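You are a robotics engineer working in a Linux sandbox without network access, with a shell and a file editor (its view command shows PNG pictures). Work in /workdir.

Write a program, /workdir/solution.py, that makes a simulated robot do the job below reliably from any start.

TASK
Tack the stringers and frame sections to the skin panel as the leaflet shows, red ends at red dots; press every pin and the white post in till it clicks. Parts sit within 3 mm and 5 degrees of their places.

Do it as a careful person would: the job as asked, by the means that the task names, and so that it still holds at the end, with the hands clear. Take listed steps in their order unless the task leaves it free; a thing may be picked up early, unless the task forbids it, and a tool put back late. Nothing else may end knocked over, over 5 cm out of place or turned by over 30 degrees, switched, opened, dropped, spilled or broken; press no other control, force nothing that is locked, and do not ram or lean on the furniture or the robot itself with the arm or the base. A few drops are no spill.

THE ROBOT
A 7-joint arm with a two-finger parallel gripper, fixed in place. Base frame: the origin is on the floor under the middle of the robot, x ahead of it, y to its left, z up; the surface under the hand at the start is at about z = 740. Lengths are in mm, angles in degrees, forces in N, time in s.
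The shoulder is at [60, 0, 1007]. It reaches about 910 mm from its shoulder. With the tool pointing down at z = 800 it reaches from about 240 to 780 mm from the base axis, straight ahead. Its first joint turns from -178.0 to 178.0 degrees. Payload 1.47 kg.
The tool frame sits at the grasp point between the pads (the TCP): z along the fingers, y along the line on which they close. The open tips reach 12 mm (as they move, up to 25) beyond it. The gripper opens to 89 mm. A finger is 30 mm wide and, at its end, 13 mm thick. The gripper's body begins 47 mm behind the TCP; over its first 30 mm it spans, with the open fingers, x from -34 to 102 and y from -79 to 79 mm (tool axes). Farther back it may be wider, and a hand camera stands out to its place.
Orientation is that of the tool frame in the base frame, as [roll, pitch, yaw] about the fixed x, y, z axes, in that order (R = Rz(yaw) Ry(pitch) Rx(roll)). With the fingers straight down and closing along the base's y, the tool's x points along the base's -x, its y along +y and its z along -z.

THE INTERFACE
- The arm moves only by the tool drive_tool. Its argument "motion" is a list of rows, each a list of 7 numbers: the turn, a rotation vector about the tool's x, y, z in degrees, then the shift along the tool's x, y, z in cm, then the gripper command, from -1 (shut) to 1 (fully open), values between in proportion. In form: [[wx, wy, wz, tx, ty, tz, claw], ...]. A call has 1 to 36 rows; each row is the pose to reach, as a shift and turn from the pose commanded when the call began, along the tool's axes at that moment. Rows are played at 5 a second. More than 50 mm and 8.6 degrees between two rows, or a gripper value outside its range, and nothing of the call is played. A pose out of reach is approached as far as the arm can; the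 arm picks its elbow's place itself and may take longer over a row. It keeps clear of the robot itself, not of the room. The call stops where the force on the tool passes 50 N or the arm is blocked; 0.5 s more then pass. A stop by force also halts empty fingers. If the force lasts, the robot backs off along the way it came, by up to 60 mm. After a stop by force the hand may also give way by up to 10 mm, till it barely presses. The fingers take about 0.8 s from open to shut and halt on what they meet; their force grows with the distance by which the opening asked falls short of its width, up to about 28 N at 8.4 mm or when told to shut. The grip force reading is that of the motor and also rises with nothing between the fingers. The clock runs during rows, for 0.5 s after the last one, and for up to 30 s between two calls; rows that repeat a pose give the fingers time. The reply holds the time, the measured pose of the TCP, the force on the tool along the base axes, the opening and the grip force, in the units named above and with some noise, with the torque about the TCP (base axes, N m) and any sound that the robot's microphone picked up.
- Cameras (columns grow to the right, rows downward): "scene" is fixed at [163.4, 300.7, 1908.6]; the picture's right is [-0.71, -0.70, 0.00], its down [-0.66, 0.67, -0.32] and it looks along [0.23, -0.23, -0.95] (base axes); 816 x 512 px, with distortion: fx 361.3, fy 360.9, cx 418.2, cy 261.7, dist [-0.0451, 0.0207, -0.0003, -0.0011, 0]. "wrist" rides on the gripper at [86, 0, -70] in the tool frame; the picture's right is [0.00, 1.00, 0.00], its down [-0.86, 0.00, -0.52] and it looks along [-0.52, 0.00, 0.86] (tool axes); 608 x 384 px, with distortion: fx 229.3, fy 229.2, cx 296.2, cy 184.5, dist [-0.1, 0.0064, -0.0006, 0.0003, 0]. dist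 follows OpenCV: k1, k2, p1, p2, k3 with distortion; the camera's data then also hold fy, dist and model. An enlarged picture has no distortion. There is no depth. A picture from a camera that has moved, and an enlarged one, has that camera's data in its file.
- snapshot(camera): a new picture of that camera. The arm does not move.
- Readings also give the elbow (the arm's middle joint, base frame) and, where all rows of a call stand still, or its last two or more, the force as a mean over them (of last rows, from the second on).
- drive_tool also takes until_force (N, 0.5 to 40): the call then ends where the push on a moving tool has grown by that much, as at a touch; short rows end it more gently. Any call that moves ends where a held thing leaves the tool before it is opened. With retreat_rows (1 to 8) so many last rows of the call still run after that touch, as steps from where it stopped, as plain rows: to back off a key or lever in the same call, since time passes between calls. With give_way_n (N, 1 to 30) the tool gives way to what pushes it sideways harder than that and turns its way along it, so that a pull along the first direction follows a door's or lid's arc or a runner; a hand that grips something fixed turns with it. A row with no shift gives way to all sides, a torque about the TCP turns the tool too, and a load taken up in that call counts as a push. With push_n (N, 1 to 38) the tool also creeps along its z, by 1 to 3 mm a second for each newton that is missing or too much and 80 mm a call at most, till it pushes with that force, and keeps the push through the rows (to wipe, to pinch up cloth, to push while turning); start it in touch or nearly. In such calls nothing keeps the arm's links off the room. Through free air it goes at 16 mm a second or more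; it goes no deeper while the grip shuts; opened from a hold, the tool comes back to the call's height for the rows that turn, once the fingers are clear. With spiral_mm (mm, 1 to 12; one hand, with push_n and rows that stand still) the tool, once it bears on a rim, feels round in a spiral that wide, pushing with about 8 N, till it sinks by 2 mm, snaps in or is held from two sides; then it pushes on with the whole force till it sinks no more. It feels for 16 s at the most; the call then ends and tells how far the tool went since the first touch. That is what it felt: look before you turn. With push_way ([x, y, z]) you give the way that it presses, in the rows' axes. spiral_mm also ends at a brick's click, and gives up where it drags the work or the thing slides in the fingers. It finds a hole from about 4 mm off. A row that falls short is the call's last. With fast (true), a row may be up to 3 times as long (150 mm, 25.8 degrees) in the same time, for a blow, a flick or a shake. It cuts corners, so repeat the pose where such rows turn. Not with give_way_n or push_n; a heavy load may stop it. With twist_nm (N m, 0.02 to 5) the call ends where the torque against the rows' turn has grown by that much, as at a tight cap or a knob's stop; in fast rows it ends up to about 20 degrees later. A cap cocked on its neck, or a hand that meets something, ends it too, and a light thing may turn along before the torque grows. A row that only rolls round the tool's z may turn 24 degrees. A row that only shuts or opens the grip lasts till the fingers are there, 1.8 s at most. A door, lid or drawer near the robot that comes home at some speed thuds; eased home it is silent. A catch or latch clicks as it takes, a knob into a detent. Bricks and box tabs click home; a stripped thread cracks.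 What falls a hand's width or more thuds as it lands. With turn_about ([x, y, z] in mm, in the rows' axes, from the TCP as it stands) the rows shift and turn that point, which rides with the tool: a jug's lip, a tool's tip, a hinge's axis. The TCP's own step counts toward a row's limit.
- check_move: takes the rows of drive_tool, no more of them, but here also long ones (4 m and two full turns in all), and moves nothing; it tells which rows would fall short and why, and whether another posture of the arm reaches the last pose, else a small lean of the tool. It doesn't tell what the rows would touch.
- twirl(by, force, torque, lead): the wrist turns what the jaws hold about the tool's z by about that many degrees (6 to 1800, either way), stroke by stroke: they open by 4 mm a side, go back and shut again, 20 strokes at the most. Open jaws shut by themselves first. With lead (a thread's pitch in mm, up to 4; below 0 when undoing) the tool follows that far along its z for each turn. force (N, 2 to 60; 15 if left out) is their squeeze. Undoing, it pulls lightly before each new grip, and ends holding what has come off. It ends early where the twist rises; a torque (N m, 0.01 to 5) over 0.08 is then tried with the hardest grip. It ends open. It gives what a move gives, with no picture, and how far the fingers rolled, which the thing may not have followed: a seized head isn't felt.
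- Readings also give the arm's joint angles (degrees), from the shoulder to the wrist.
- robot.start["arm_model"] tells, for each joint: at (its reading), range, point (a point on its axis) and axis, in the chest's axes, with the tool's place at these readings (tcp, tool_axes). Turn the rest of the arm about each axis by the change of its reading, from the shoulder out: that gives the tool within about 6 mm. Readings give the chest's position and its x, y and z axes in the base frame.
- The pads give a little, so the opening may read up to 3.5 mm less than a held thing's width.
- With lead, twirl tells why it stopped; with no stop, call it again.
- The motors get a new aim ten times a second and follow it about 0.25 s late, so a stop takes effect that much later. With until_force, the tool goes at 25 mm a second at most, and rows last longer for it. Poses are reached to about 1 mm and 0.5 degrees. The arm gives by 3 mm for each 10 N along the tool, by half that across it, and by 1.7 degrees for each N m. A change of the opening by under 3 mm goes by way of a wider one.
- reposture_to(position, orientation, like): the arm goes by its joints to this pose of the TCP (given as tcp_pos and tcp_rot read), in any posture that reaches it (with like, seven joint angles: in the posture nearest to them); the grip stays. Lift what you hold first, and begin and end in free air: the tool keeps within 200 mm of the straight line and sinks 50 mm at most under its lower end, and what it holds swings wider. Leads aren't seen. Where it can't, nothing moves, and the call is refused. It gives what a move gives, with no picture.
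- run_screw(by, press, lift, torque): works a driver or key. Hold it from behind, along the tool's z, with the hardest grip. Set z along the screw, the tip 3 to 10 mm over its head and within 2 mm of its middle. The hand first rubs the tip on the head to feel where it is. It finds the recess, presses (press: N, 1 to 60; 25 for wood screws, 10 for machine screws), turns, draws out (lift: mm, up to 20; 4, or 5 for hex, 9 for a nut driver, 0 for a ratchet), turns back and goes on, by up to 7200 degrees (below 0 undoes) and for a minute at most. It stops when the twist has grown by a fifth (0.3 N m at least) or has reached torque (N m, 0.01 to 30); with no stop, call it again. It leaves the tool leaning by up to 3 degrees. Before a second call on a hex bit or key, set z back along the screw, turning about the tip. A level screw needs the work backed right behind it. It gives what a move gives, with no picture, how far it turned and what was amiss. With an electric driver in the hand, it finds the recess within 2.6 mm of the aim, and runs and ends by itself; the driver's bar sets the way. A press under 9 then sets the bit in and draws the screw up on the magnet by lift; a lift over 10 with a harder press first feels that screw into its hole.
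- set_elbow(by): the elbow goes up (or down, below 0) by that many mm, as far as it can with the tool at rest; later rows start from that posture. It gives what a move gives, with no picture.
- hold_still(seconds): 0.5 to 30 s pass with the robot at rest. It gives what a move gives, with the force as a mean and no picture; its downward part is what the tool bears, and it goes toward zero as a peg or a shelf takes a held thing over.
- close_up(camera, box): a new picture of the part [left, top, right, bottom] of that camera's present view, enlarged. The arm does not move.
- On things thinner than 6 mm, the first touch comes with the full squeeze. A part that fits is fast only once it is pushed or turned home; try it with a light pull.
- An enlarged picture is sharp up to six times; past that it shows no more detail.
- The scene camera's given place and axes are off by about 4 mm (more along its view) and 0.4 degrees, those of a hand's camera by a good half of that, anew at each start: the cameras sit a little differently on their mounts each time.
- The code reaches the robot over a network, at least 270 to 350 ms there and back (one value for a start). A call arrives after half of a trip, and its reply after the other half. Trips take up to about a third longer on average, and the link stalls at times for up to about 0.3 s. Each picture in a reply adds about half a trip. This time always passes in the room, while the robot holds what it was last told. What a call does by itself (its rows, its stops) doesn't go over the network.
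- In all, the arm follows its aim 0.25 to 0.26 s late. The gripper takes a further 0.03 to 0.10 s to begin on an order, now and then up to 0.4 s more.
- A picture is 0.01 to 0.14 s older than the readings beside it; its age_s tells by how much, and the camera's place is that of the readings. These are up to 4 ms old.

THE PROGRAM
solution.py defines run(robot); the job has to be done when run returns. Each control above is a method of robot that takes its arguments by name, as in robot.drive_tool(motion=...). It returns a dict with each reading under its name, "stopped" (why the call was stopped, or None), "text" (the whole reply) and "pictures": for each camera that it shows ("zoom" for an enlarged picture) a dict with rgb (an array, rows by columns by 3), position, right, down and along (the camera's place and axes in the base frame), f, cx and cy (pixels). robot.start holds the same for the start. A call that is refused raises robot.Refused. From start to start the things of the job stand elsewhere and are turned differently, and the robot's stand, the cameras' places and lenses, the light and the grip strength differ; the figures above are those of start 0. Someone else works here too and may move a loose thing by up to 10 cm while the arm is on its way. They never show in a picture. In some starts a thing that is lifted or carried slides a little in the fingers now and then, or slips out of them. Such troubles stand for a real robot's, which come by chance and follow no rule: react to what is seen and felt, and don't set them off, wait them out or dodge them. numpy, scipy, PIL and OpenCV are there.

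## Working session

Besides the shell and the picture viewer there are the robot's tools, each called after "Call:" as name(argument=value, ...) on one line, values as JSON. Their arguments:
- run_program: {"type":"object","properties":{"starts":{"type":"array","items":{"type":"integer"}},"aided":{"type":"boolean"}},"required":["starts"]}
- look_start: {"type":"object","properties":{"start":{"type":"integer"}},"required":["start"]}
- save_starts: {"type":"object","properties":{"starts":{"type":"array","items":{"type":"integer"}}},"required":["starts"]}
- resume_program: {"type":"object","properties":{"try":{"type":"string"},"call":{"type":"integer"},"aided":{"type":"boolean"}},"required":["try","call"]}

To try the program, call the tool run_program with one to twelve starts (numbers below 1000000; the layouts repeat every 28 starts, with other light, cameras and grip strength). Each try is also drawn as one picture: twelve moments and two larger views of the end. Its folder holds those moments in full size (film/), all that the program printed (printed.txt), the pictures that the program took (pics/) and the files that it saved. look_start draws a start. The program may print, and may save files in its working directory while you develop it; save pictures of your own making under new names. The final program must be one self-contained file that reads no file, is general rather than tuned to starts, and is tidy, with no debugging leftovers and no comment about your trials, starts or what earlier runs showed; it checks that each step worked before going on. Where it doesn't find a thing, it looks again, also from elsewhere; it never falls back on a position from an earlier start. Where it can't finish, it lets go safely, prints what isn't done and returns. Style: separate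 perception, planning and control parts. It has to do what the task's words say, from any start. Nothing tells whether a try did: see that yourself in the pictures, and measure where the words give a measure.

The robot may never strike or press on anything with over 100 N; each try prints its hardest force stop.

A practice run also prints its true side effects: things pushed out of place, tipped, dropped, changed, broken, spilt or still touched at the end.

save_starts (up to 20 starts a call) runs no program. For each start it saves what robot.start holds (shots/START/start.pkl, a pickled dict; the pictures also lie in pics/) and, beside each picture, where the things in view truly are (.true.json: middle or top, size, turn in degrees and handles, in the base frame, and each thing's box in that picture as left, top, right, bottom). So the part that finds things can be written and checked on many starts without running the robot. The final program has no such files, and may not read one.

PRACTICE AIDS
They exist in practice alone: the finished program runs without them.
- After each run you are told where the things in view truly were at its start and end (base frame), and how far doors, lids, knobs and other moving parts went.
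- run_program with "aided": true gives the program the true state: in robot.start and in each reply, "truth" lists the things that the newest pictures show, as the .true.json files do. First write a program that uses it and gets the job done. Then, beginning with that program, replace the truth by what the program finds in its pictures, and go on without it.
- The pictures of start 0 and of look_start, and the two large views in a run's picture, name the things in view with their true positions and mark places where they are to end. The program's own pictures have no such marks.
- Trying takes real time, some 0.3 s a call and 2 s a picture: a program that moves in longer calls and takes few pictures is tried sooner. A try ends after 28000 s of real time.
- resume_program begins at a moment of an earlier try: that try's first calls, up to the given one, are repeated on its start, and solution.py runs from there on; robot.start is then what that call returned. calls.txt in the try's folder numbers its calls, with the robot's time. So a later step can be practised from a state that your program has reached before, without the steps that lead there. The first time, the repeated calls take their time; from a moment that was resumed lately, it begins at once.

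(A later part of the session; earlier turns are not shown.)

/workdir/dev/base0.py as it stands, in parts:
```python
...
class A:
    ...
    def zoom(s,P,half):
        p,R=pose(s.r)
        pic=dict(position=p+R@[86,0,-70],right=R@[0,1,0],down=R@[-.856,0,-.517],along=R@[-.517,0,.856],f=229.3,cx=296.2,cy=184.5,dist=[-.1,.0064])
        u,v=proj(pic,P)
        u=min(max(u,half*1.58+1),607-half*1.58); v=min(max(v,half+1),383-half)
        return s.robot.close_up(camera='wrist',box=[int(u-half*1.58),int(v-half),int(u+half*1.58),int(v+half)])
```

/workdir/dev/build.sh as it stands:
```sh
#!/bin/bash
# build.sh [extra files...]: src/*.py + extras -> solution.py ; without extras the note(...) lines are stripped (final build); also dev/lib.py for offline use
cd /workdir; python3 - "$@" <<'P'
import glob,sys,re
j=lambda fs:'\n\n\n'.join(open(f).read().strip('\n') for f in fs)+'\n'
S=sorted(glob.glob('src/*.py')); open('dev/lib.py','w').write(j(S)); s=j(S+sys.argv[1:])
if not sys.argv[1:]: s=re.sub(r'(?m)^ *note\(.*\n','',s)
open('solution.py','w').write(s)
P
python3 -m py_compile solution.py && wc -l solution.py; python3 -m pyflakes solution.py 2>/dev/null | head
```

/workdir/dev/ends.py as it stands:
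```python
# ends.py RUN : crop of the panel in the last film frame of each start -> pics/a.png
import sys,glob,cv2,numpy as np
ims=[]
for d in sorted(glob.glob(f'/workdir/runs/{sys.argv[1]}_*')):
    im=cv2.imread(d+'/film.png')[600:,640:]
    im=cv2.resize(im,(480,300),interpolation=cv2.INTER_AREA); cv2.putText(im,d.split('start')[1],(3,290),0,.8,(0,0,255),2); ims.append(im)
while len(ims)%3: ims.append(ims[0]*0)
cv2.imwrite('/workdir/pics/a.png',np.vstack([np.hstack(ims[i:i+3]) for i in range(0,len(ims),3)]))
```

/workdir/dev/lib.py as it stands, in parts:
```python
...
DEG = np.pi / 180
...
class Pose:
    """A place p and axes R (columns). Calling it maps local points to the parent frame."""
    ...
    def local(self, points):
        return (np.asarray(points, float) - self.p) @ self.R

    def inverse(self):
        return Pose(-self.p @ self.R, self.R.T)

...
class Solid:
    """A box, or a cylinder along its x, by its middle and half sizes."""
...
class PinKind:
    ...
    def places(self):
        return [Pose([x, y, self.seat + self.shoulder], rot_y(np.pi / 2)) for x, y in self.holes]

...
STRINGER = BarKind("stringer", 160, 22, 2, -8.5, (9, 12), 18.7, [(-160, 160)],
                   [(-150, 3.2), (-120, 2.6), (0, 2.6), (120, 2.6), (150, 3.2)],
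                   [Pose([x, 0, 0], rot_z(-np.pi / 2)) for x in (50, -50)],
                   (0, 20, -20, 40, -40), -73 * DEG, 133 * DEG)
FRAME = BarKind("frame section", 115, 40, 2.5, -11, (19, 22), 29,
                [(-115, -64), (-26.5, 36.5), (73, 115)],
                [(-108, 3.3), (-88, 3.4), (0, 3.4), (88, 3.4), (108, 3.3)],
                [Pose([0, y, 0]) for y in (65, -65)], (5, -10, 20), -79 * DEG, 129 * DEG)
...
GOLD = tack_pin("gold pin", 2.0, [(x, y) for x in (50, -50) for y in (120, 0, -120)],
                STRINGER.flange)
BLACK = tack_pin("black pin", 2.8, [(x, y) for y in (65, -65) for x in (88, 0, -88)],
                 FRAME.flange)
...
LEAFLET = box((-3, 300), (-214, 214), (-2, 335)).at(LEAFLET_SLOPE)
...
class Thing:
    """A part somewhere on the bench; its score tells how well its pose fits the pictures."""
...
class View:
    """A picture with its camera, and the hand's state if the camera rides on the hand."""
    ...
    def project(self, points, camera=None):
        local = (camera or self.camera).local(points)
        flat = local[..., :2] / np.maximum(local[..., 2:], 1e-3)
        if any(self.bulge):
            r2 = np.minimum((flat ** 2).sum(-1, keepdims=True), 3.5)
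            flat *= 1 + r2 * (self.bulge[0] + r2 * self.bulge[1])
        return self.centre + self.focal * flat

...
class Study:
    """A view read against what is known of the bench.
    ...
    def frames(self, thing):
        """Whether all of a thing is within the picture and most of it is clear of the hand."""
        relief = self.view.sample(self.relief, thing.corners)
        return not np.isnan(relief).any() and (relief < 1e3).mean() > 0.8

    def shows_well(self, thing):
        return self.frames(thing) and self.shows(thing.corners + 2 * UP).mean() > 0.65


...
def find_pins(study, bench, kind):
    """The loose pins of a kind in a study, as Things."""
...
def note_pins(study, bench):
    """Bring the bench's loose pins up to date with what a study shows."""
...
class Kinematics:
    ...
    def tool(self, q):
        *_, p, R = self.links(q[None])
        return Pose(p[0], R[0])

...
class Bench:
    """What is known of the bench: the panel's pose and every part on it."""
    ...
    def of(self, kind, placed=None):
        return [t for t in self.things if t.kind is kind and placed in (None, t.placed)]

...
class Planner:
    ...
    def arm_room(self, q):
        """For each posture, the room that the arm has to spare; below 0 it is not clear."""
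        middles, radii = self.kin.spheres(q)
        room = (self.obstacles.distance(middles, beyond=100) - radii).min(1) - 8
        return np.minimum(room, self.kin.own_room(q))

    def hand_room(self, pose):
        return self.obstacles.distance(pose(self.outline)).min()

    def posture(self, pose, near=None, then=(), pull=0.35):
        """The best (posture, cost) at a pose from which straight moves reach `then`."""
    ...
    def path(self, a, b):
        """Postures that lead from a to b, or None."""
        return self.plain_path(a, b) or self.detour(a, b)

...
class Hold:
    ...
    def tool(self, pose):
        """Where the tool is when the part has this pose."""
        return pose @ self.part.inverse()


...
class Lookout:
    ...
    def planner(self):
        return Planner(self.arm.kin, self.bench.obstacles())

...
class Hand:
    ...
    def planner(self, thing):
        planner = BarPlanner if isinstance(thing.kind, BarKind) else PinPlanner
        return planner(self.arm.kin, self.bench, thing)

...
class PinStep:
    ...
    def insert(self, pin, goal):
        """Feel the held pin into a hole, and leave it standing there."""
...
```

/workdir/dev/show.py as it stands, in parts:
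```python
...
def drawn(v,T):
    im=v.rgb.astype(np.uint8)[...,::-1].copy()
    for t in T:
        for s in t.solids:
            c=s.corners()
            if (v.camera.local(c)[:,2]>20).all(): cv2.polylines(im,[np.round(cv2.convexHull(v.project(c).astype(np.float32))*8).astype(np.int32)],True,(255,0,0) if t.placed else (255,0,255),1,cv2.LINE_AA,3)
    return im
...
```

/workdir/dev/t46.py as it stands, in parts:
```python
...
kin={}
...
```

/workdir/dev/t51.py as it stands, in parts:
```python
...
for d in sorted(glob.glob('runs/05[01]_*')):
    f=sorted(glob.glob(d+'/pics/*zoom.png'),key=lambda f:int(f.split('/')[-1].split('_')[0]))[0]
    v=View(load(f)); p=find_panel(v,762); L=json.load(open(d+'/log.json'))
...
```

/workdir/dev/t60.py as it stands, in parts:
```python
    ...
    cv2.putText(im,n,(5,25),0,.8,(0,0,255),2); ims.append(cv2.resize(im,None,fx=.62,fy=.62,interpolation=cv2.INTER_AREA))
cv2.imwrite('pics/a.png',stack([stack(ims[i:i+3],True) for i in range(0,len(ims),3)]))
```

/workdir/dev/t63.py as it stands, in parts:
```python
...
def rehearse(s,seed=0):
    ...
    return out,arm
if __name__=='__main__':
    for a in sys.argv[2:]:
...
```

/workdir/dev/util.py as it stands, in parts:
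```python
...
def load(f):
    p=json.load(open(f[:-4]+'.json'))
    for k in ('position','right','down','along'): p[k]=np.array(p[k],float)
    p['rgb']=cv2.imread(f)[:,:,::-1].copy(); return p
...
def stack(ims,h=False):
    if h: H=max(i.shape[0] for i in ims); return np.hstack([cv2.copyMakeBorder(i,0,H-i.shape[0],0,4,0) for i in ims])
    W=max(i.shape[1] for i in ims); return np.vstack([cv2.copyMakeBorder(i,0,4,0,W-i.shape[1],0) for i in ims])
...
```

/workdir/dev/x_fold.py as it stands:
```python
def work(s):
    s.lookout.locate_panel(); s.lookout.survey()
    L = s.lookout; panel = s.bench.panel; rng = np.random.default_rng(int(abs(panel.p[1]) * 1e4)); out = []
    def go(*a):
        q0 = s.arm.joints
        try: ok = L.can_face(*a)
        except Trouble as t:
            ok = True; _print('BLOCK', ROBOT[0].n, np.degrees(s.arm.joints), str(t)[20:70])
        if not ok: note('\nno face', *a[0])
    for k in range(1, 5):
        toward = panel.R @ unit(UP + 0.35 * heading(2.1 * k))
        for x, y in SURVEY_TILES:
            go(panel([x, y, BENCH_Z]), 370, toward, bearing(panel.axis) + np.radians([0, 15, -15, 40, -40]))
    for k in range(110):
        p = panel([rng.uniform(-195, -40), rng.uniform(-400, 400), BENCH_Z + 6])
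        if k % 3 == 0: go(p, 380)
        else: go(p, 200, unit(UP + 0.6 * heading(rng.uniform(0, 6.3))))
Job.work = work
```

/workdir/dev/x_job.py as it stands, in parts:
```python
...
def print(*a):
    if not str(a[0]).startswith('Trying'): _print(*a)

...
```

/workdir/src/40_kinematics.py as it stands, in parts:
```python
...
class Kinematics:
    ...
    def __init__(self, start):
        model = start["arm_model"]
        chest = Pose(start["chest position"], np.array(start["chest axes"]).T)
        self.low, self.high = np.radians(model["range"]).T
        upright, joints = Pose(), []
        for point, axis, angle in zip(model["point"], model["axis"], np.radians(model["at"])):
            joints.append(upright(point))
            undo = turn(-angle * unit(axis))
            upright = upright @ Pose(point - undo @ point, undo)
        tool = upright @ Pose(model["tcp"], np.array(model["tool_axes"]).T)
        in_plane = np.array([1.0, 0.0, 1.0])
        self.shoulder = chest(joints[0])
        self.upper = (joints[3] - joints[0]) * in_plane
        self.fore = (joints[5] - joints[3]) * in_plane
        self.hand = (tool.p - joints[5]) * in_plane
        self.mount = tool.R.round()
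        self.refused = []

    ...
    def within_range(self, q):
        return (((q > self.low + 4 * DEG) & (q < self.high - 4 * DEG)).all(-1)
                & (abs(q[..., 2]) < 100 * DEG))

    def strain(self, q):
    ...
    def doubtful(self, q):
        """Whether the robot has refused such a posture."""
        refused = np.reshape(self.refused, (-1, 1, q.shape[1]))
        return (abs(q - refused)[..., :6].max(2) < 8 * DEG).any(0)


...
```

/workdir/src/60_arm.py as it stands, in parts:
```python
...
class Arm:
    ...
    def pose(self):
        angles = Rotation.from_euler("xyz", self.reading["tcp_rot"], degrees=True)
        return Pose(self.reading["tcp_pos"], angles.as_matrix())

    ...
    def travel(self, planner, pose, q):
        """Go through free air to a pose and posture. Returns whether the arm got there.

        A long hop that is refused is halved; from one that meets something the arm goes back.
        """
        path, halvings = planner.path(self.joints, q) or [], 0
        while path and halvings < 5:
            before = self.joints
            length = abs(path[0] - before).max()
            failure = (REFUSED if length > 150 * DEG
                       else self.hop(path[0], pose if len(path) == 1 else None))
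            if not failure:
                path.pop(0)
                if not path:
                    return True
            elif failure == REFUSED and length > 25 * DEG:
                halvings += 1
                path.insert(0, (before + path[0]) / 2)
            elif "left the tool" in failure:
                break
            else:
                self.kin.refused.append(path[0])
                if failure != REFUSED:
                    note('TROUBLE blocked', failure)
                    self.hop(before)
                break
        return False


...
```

```bash
cd /workdir; cat > dev/t64.py <<'E'
import sys; sys.path.insert(0,'dev')
from t63 import *
np.set_printoptions(precision=0,suppress=True,linewidth=170)
BAD=[]
for s,seed in ((24,3),(119,2)):
    out,arm=rehearse(s,seed); BAD+=arm.bad
for pl,a,b in BAD:
    print(np.degrees(a),np.degrees(b),pl.arm_room(np.array([a,b])),[round(pl.hand_room(pl.kin.tool(q))) for q in (a,b)],pl.kin.tool(a).p,pl.kin.tool(b).p)
pickle.dump(BAD,open('/tmp/bad.pkl','wb'))
E
python3 dev/t64.py
```

```text
[-42. -18.  -1. 154.  18.  39. 123.] [104.  79. -62. 167.  68.  21.  54.] [17.  3.] [30, 30] [ 339. -220.  873.] [ 328. -185.  821.]
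[104.  79. -62. 167.  68.  21.  54.] [-23.  10.  -3. 129.  47.  29.  94.] [ 3. 17.] [30, 25] [ 328. -185.  821.] [ 544. -199.  863.]
[ -81.   84.   64.  160. -114.   21.    2.] [-20.  15.   1. 118.  25.  71.  38.] [17. 17.] [30, 17] [315. 269. 822.] [482. -51. 862.]
```

```bash
cd /workdir; python3 - <<'P'
import json,glob,numpy as np
np.set_printoptions(precision=0,suppress=True,linewidth=170)
Q=[]
for f in sorted(glob.glob('runs/05*/log.json')):
    Q+=[c['joint angles'] for c in json.load(open(f))['calls'] if c['k']=='reposture_to']
Q=np.array(Q); s=Q[:,1]+Q[:,3]; print(len(Q),np.percentile(s,[50,90,99,99.9,100])); print(Q[np.argsort(-s)[:12]])
P
```

```text
10691 [131. 142. 153. 158. 166.]
[[  68.   29.   -1.  137.    6.  -36.   -1.]
 [  66.   30.    0.  136.    7.  -36.   -2.]
 [  68.   29.   -2.  137.    6.  -36.   -1.]
 [  -4.   30.   -2.  135.   12.  -36.   -3.]
 [  -3.   30.   -3.  135.   10.  -35.   -2.]
 [  47.    9.    0.  155.  133.  -47.   34.]
 [ -55.   11.    2.  152. -139.  -49.  -33.]
 [ -42.    6.   -4.  154. -129.  -46.  -36.]
 [   9.   -5.   -2.  164.  -23.  -18. -136.]
 [ -15.   13.   50.  146.   84.   42. -147.]
 [ -10.   10.   52.  149. -132.   40.  151.]
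 [ -11.   12.   46.  146.   84.   44. -147.]]
```

```bash
cd /workdir; cat > /tmp/e4.py <<'E'
import sys; sys.path.insert(0,'dev'); from ed import *
sub('src/40_kinematics.py','''        return (((q > self.low + 4 * DEG) & (q < self.high - 4 * DEG)).all(-1)
                & (abs(q[..., 2]) < 100 * DEG))
''','''        """Whether the joints are short of their ends and the elbow is not thrown aside."""
        return (((q > self.low + 4 * DEG) & (q < self.high - 4 * DEG)).all(-1)
                & (abs(q[..., 2]) < 100 * DEG) & (q[..., 1] + q[..., 3] < 185 * DEG))
''','''        """Whether the robot has refused such a posture."""
        refused = np.reshape(self.refused, (-1, 1, q.shape[1]))
        return (abs(q - refused)[..., :6].max(2) < 8 * DEG).any(0)
''','''        """Whether the arm has failed to get to such a posture."""
        unreached = np.reshape(self.unreached, (-1, 1, q.shape[1]))
        return (abs(q - unreached)[..., :6].max(2) < 8 * DEG).any(0)
''','self.refused = []','self.unreached = []')
sub('src/60_arm.py','''        path, halvings = planner.path(self.joints, q) or [], 0
        while''','''        path, halvings = planner.path(self.joints, q), 0
        if path is None:
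            self.kin.unreached.append(q)
        while''','self.kin.refused.append','self.kin.unreached.append')
E
python3 /tmp/e4.py; dev/build.sh dev/x_log.py dev/x_job.py; export OMP_NUM_THREADS=1 OPENBLAS_NUM_THREADS=1; (timeout 550 python3 dev/t63.py 3 119 24 112 113 114 115 116 117 118 120 18 19 20 21 22 23 25 26 27 > /tmp/a1 2>&1 ; timeout 300 python3 dev/t46.py > /tmp/a3 2>&1) &  timeout 550 python3 dev/t63.py 5 112 113 114 115 116 117 118 119 120 121 122 123 124 125 126 127 128 129 18 19 20 21 22 23 24 25 26 27 > /tmp/a2 2>&1; python3 dev/t63.py 2 119 >> /tmp/a2; wait; cat /tmp/a1 /tmp/a2 | sed 's/mast 1[56][0-9] //; s/hops [0-9]* //' | grep  't [0-9]* [a-zA-Z]'; tail -c 1500 /tmp/a3
```

```text
3230 solution.py
114 t 12 tile3(195, -490) []
114 t 13 tile3(195, -490) []
0g P(12,0)0.6 | 1g 0.2 | 2g 0.9 | 3g 0.3 | 4b 0.9 | 5b D(-18,18)0.2 | 6b D(-55,23)0.2 | 7g 0.4 | 8g 0.0 | 9g 0.0 | 10b 0.2 | 11b 0.2 | 12b 0.2 | 13b D(-13,13)0.9 | 14b D(-23,55)0.2 | 15b D(3,8)D(5,11)0.0 | 16g 2.0 | 17g 1.9 | 18b 2.2 | 19b D(12,0)D(0,-9)D(0,-12)0.0 30s | 20b P(-17,7)0.9 | 21g 0.2 | 22g D(0,130)0.0 18s | 23g P(12,0)1.8 | 24g 1.9 | 25g 0.0 | 26g 0.0 | 27b 1.6 | 28b N3.9 | 29b P(-5,11)0.9 | 30b 0.2 | 31b D(-12,0)D(-7,17)0.2 27s | 32b D(23,-55)0.2 15s | 33b D(3,8)D(9,0)D(18,0)0.3 21s | 34b 0.7 | 35w P(8,0)P(8,0)D(8,0)D(8,0)D(8,0)D(8,0)D(-3,7) 34s | 36g 0.0 | 37g 0.9 | 38g D(12,0)2.0 | 39g 1.9 | 40b 0.6 | 41b 3.5 | 42b D(0,26)D(-9,0)D(-12,0)1.6 39s | 43b D(-3,-8)D(-5,-11)0.4 20s | 44g 0.2 | 45g 0.9 | 46g 0.2 | 47b 0.2 | 48b 0.7 | 49b 2.2 | 50b D(18,-18)0.0 | 
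```

```bash
cd /workdir; sed -i 's/range(110)/range(160)/' dev/x_fold.py; dev/build.sh dev/x_log.py dev/x_job.py dev/x_fold.py
```

```text
3250 solution.py
```

Call:
run_program(starts=[20,18,25], aided=true)

```text
start 20: the program ran to its end; ended at 763 s after 322 calls; force stops 0; side effects: none; picture: runs/060_start20/film.png
truly, at the start (base frame, mm): stringer middle [416.0, 202.0, 751.0], turned 0.0 degrees; frame section middle [440.0, -274.0, 760.0], turned -90.0 degrees; stringer middle [416.0, 267.0, 751.0], turned 0.0 degrees; frame section middle [440.0, -346.0, 760.0], turned -90.0 degrees; gold tack pin middle [258.0, 54.0, 746.0], turned -41.0 degrees; gold tack pin middle [272.0, 375.0, 746.0], turned -106.0 degrees; gold tack pin middle [495.0, 407.0, 746.0], turned -47.0 degrees; gold tack pin middle [578.0, 438.0, 746.0], turned 146.0 degrees; gold tack pin middle [355.0, 467.0, 746.0], turned 77.0 degrees; gold tack pin middle [343.0, 400.0, 746.0], turned 32.0 degrees; black tack pin middle [321.0, -545.0, 746.0], turned -16.0 degrees; black tack pin middle [410.0, -507.0, 746.0], turned -89.0 degrees; black tack pin middle [622.0, -329.0, 746.0], turned 133.0 degrees; black tack pin middle [676.0, -417.0, 746.0], turned -116.0 degrees; black tack pin middle [334.0, -456.0, 746.0], turned -87.0 degrees; black tack pin middle [581.0, -503.0, 746.0], turned 41.0 degrees
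truly, at the end (base frame, mm): stringer middle [416.0, 202.0, 751.0], turned 0.0 degrees; frame section middle [440.0, -274.0, 760.0], turned -90.0 degrees; stringer middle [416.0, 267.0, 751.0], turned 0.0 degrees; frame section middle [440.0, -346.0, 760.0], turned -90.0 degrees; gold tack pin middle [258.0, 54.0, 746.0], turned -41.0 degrees; gold tack pin middle [272.0, 375.0, 746.0], turned -106.0 degrees; gold tack pin middle [495.0, 407.0, 746.0], turned -47.0 degrees; gold tack pin middle [578.0, 438.0, 746.0], turned 146.0 degrees; gold tack pin middle [355.0, 467.0, 746.0], turned 77.0 degrees; gold tack pin middle [343.0, 400.0, 746.0], turned 32.0 degrees; black tack pin middle [321.0, -545.0, 746.0], turned -16.0 degrees; black tack pin middle [410.0, -507.0, 746.0], turned -89.0 degrees; black tack pin middle [622.0, -329.0, 746.0], turned 133.0 degrees; black tack pin middle [676.0, -417.0, 746.0], turned -116.0 degrees; black tack pin middle [334.0, -456.0, 746.0], turned -87.0 degrees; black tack pin middle [581.0, -503.0, 746.0], turned 41.0 degrees
Not done: 2 x stringer, 6 x gold pin, 2 x frame section, 6 x black pin, 1 x white post
troubles 0
wall 554 cpu 15 refused 0

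start 18: the program ran to its end; ended at 774 s after 324 calls; force stops 0; side effects: none; picture: runs/060_start18/film.png
truly, at the start (base frame, mm): stringer middle [416.0, 202.0, 751.0], turned 0.0 degrees; frame section middle [441.0, -273.0, 760.0], turned -90.0 degrees; stringer middle [416.0, 267.0, 751.0], turned 0.0 degrees; frame section middle [441.0, -345.0, 760.0], turned -90.0 degrees; gold tack pin middle [494.0, 435.0, 746.0], turned -31.0 degrees; gold tack pin middle [238.0, 112.0, 746.0], turned 97.0 degrees; gold tack pin middle [593.0, 151.0, 746.0], turned 4.0 degrees; gold tack pin middle [324.0, 420.0, 746.0], turned 48.0 degrees; gold tack pin middle [235.0, 305.0, 746.0], turned -21.0 degrees; gold tack pin middle [675.0, 272.0, 746.0], turned 38.0 degrees; black tack pin middle [260.0, -251.0, 746.0], turned 39.0 degrees; black tack pin middle [631.0, -495.0, 746.0], turned -18.0 degrees; black tack pin middle [618.0, -332.0, 746.0], turned -145.0 degrees; black tack pin middle [261.0, -449.0, 746.0], turned -128.0 degrees; black tack pin middle [600.0, -234.0, 746.0], turned 136.0 degrees; black tack pin middle [315.0, -315.0, 746.0], turned 107.0 degrees
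truly, at the end (base frame, mm): stringer middle [416.0, 202.0, 751.0], turned 0.0 degrees; frame section middle [441.0, -273.0, 760.0], turned -90.0 degrees; stringer middle [416.0, 267.0, 751.0], turned 0.0 degrees; frame section middle [441.0, -345.0, 760.0], turned -90.0 degrees; gold tack pin middle [494.0, 435.0, 746.0], turned -31.0 degrees; gold tack pin middle [238.0, 112.0, 746.0], turned 97.0 degrees; gold tack pin middle [593.0, 151.0, 746.0], turned 4.0 degrees; gold tack pin middle [324.0, 420.0, 746.0], turned 48.0 degrees; gold tack pin middle [235.0, 305.0, 746.0], turned -21.0 degrees; gold tack pin middle [675.0, 272.0, 746.0], turned 38.0 degrees; black tack pin middle [260.0, -251.0, 746.0], turned 39.0 degrees; black tack pin middle [631.0, -495.0, 746.0], turned -18.0 degrees; black tack pin middle [618.0, -332.0, 746.0], turned -145.0 degrees; black tack pin middle [261.0, -449.0, 746.0], turned -128.0 degrees; black tack pin middle [600.0, -234.0, 746.0], turned 136.0 degrees; black tack pin middle [315.0, -315.0, 746.0], turned 107.0 degrees
Not done: 2 x stringer, 6 x gold pin, 2 x frame section, 6 x black pin, 1 x white post
troubles 0
wall 559 cpu 15 refused 0

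start 25: the program ran to its end; ended at 738 s after 309 calls; force stops 0; side effects: none; picture: runs/060_start25/film.png
truly, at the start (base frame, mm): stringer middle [451.0, 96.0, 751.0], turned 0.0 degrees; frame section middle [476.0, -380.0, 760.0], turned -90.0 degrees; stringer middle [451.0, 161.0, 751.0], turned 0.0 degrees; frame section middle [476.0, -452.0, 760.0], turned -90.0 degrees; gold tack pin middle [500.0, 375.0, 746.0], turned 95.0 degrees; gold tack pin middle [367.0, 284.0, 746.0], turned -157.0 degrees; gold tack pin middle [717.0, 253.0, 746.0], turned 20.0 degrees; gold tack pin middle [276.0, 200.0, 746.0], turned -165.0 degrees; gold tack pin middle [659.0, 327.0, 746.0], turned -178.0 degrees; gold tack pin middle [287.0, 298.0, 746.0], turned -99.0 degrees; black tack pin middle [313.0, -350.0, 746.0], turned 24.0 degrees; black tack pin middle [321.0, -489.0, 746.0], turned 100.0 degrees; black tack pin middle [274.0, -368.0, 746.0], turned -76.0 degrees; black tack pin middle [566.0, -587.0, 746.0], turned -96.0 degrees; black tack pin middle [459.0, -675.0, 746.0], turned 25.0 degrees; black tack pin middle [292.0, -616.0, 746.0], turned 173.0 degrees
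truly, at the end (base frame, mm): stringer middle [451.0, 96.0, 751.0], turned 0.0 degrees; frame section middle [476.0, -380.0, 760.0], turned -90.0 degrees; stringer middle [451.0, 161.0, 751.0], turned 0.0 degrees; frame section middle [536.0, -473.0, 760.0], turned -91.0 degrees; gold tack pin middle [500.0, 375.0, 746.0], turned 95.0 degrees; gold tack pin middle [367.0, 284.0, 746.0], turned -157.0 degrees; gold tack pin middle [717.0, 253.0, 746.0], turned 20.0 degrees; gold tack pin middle [276.0, 200.0, 746.0], turned -165.0 degrees; gold tack pin middle [659.0, 327.0, 746.0], turned -178.0 degrees; gold tack pin middle [287.0, 298.0, 746.0], turned -99.0 degrees; black tack pin middle [313.0, -350.0, 746.0], turned 24.0 degrees; black tack pin middle [321.0, -489.0, 746.0], turned 100.0 degrees; black tack pin middle [274.0, -368.0, 746.0], turned -76.0 degrees; black tack pin middle [566.0, -587.0, 746.0], turned -96.0 degrees; black tack pin middle [459.0, -675.0, 746.0], turned 25.0 degrees; black tack pin middle [292.0, -616.0, 746.0], turned 173.0 degrees
Not done: 2 x stringer, 6 x gold pin, 2 x frame section, 6 x black pin, 1 x white post
troubles 0
wall 539 cpu 14 refused 0
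```

```bash
cd /workdir; sed -n 1,75p src/20_view.py | grep -n -A22 'class View'; ls runs/057_start20/pics | tail -3; python3 - <<'P'
import re
L=[l.split() for l in open('/workdir/runs/057_start20/calls.txt') if l[0].isdigit()]
# sequences of close_ups with no drive_tool in between
s=''.join({'reposture_to':'r','hold_still':'h','close_up':'C','drive_tool':'d'}.get(l[3],'?') for l in L)
print(L[0]); 
for i in range(400,len(s),100): print(i+1,s[i:i+100])
P
```

```text
8:class View:
9-    """A picture with its camera, and the hand's state if the camera rides on the hand."""
10-
11-    def __init__(self, picture, correction=None, tool=None, gap=None):
12-        self.rgb = np.asarray(picture["rgb"])[..., :3].astype(np.float32)
13-        u, _, v = np.linalg.svd(np.array([picture[k] for k in ("right", "down", "along")]).T)
14-        self.given = Pose(picture["position"], u @ v)
15-        self.camera = self.given @ (correction or Pose())
16-        self.focal = np.array([picture["f"], picture.get("fy", picture["f"])], float)
17-        self.centre = np.array([picture["cx"], picture["cy"]], float) - 0.25
18-        self.bulge = list(picture.get("dist", (0, 0)))[:2]
19-        self.tool, self.gap = tool, gap
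20-
21-    def project(self, points, camera=None):
22-        local = (camera or self.camera).local(points)
23-        flat = local[..., :2] / np.maximum(local[..., 2:], 1e-3)
24-        if any(self.bulge):
25-            r2 = np.minimum((flat ** 2).sum(-1, keepdims=True), 3.5)
26-            flat *= 1 + r2 * (self.bulge[0] + r2 * self.bulge[1])
27-        return self.centre + self.focal * flat
28-
29-    def rays(self, pixels):
30-        """Unit rays in the base frame through pixels of an undistorted picture."""
833_zoom.png
836_zoom.json
836_zoom.png
['1', '2.8', 's', 'reposture_to']
401 rrhhCdddhCdddrhddhdrhCrhCdrhhCdddddrrhddddhCrhCrhCrhCrhChCrhCrhCdrhhCddddrhdddddhCrhCrhCdrhhCdddhCdr
501 rrrrhhCddhCdddrhddhdrhCrhCdrhhCdddhCdrrrrrhhCddhCdddrhddhdrhCrhCdrhhCdddhCdrddrhChCrhCrhCdrhhCdddhCd
601 rhddddrhCrhCdrhhCdddhCdrrhhCdddhCdddrhddhdrrhCrhCdrhhCdddhCdrhddddrrhCrhCdrhhCddddhCdrrhhCddhCdddrhd
701 dhdrhCrhCdrhhCdddhCdrhddddrhCrhCdrhhCddddhCdrrhhCddhCdddrhddhdrhCrhCrhCrhCrd
```

```bash
cd /workdir; cat > dev/u1.py <<'E'
# views of an unaided run (no log): uviews(run, logged run of the same start or None)
import sys; sys.path.insert(0,'dev')
from lib import *; from util import *
def uviews(run,ref=None):
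    d='/workdir/runs/'+run; L=json.load(open(f'/workdir/runs/{ref}/log.json')) if ref else None
    calls=[l.split() for l in open(d+'/calls.txt') if l[0].isdigit()]; ns=[int(c[0]) for c in calls if c[3]=='close_up']
    fs=sorted(glob.glob(d+'/pics/*zoom.png'),key=lambda f:int(f.split('/')[-1].split('_')[0])); out=[]
    st=pickle.load(open('shots/20/start.pkl','rb')); mount=Pose(st['tcp_pos'],Rot.from_euler('xyz',st['tcp_rot'],degrees=True).as_matrix()).inverse()@View(st['pictures']['wrist']).camera
    for f,n in zip(fs,ns):
        v=View(load(f),Pose(*L['corr']) if L else None); v.tool=v.given@mount.inverse(); v.gap=10; v.n=n; v.meta={}; out.append(v)
    return out,L
if __name__=='__main__':
    V,L=uviews(sys.argv[1]); cols=int(sys.argv[2]); sc=float(sys.argv[3]); ims=[]
    for a in sys.argv[4:]:
        lo,hi=(list(map(int,a.split('-')))*2)[:2]
        for v in [v for v in V if lo<=v.n<=hi]:
            im=cv2.resize(v.rgb.astype(np.uint8)[...,::-1],(int(608*sc),int(384*sc)),interpolation=cv2.INTER_AREA); cv2.putText(im,str(v.n),(3,14),0,.5,(0,0,255),1); ims.append(im)
    cv2.imwrite('pics/a.png',stack([stack(ims[i:i+cols],True) for i in range(0,len(ims),cols)]))
E
python3 dev/u1.py 057_start20 3 0.7 570-586 765-775
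```

```text
(no output)
```

View /workdir/pics/a.png

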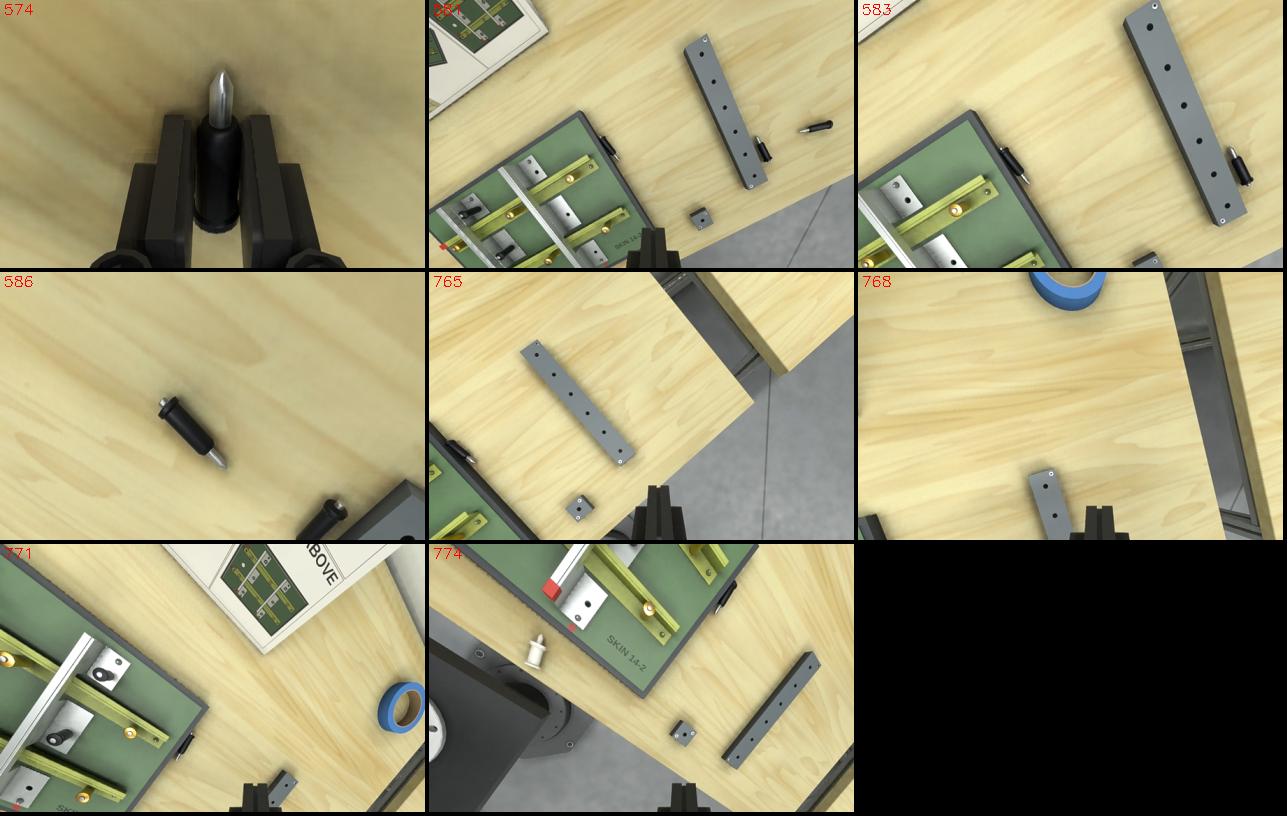

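```bash
cd /workdir; cat > dev/t65.py <<'E'
from u1 import *
from show import drawn
V,L=uviews('057_start20','060_start20'); P=Pose(*L['panel'])
def bench():
    b=Bench(P); b.leaflet=Solid(Pose(*L['leaflet']),LEAFLET.half)
    for k in (STRINGER,GOLD,FRAME): b.things+=[Thing(k,P@p,placed=True) for p in k.places]
    b.things+=[Thing(BLACK,P@p,placed=True) for p in BLACK.places[:2]]
    return b
b=bench(); ims=[]
for v in V:
    if 580<v.n:
        S=Study(v,b); 
        if v.n in (583,765,771,774):
            F=find_pins(S,b,BLACK); print(v.n,[(P.local(t.pose.p).round().tolist(),round(t.score,2),S.frames(t),S.shows_well(t)) for t in F])
            l=S.likeness[BLACK]; im=np.where(np.isnan(l)[...,None],[200,120,0],np.clip(np.nan_to_num(l),0,1)[...,None]*[255,255,255]).astype(np.uint8)
            c=v.project(np.array([463,-228,746.])).astype(int); sl=np.s_[max(0,c[1]-50):max(0,c[1]-50)+100,max(0,c[0]-50):max(0,c[0]-50)+100]
            ims.append(stack([cv2.resize(x[sl],None,fx=3,fy=3) for x in (drawn(v,F),im)]))
cv2.imwrite('pics/a.png',stack(ims,True))
E
PYTHONPATH=dev python3 dev/t65.py
```

```text
Traceback (most recent call last):
  File "/workdir/dev/t65.py", line 1, in <module>
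    from u1 import *
  File "/workdir/dev/u1.py", line 3, in <module>
    from lib import *; from util import *
    ^^^^^^^^^^^^^^^^^
  File "/workdir/dev/lib.py", line 12, in <module>
    import cv2
ModuleNotFoundError: No module named 'cv2'
```

View /workdir/pics/a.png

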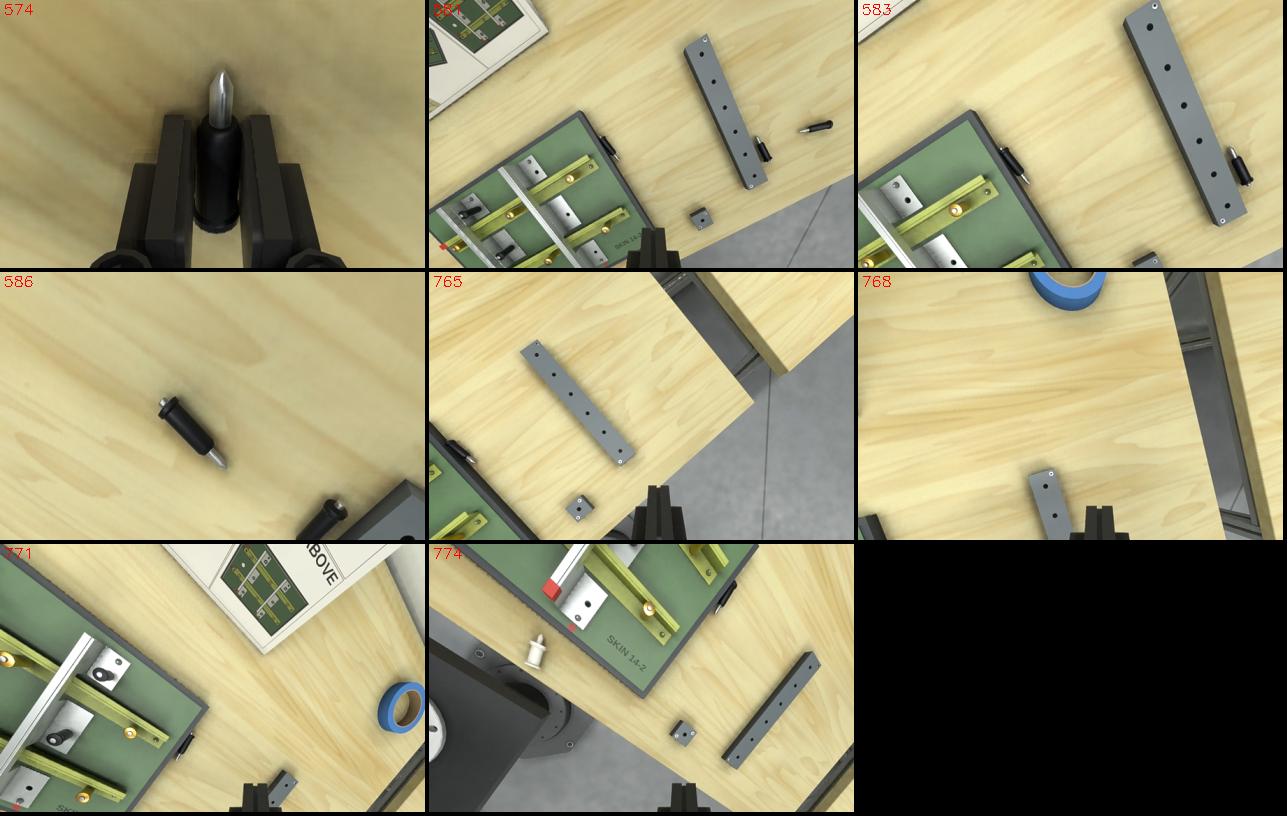

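```bash
cd /workdir; python3 dev/t65.py
```

```text
583 [([-72.0, -419.0, -16.0], np.float64(0.77), np.True_, np.True_), ([57.0, -189.0, -16.0], np.float64(0.93), np.True_, np.True_)]
765 [([59.0, -189.0, -16.0], np.float64(0.87), np.True_, np.True_)]
771 [([45.0, -346.0, -16.0], np.float64(0.45), np.False_, np.False_), ([-1.0, -65.0, 14.0], np.float64(0.86), np.True_, np.True_), ([57.0, -190.0, -16.0], np.float64(0.92), np.True_, np.True_)]
774 [([59.0, -190.0, -16.0], np.float64(0.9), np.True_, np.True_)]
```

```bash
cd /workdir; cat > dev/t66.py <<'E'
from u1 import *
V,L=uviews('057_start20','060_start20'); P=Pose(*L['panel'])
C=[l.split() for l in open('/workdir/runs/057_start20/calls.txt') if l[0].isdigit()]
b=Bench(P); b.leaflet=Solid(Pose(*L['leaflet']),LEAFLET.half)
for k in (STRINGER,GOLD,FRAME): b.things+=[Thing(k,P@p,placed=True) for p in k.places]
b.things+=[Thing(BLACK,P@p,placed=True) for p in BLACK.places[:2]]
for v in V:
    if 580<v.n<765 and (C[v.n-3][3]=='reposture_to' or v.n==583):
        note_pins(Study(v,b),b); print(v.n,P.local(v.camera.p).round(),[(P.local(t.pose.p).round().astype(int).tolist(),int(100*t.score)) for t in b.of(BLACK,False)])
E
python3 dev/t66.py; python3 dev/u1.py 057_start20 4 0.5 586-760
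```

```text
581 [  34. -256.  353.] [([-72, -418, -16], 82), ([-85, -508, -16], 88), ([58, -189, -16], 95)]
583 [  34. -256.  353.] [([-85, -508, -16], 88), ([-72, -419, -16], 76), ([57, -189, -16], 93)]
586 [-168. -485.  158.] [([-72, -419, -16], 76), ([57, -189, -16], 93), ([-83, -508, -16], 82)]
589 [   1. -529.  158.] [([-72, -419, -16], 76), ([57, -189, -16], 93), ([-85, -508, -16], 86)]
609 [  30. -193.  158.] [([-72, -419, -16], 76), ([57, -189, -16], 93), ([-85, -508, -16], 86), ([18, -283, -16], 81)]
612 [   6. -370.  157.] [([-72, -419, -16], 76), ([-85, -508, -16], 86), ([18, -282, -16], 77)]
646 [ 242. -407.  159.] [([-72, -419, -16], 76), ([-85, -508, -16], 86), ([18, -282, -16], 77), ([175, -466, -16], 81)]
649 [ 110. -522.  158.] [([-72, -419, -16], 76), ([-85, -508, -16], 86), ([18, -282, -16], 77), ([176, -465, -16], 88)]
670 [  48. -193.  159.] [([-72, -419, -16], 76), ([-85, -508, -16], 86), ([18, -282, -16], 77), ([176, -465, -16], 88), ([39, -283, -16], 81)]
673 [  29. -371.  158.] [([-72, -419, -16], 76), ([-85, -508, -16], 86), ([18, -282, -16], 77), ([176, -465, -16], 88), ([38, -282, -16], 78)]
706 [ -75. -332.  158.] [([-85, -508, -16], 86), ([18, -282, -16], 77), ([176, -465, -16], 88), ([38, -282, -16], 78), ([-71, -420, -16], 63)]
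709 [ -69. -506.  158.] [([-85, -508, -16], 86), ([18, -282, -16], 77), ([176, -465, -16], 88), ([38, -282, -16], 78), ([-72, -419, -16], 67)]
729 [   8. -367.  158.] [([-85, -508, -16], 86), ([176, -465, -16], 88), ([38, -282, -16], 78), ([-72, -419, -16], 67), ([20, -281, -16], 79)]
732 [  30. -195.  159.] [([-85, -508, -16], 86), ([176, -465, -16], 88), ([-72, -419, -16], 67), ([21, -282, -16], 81)]
```

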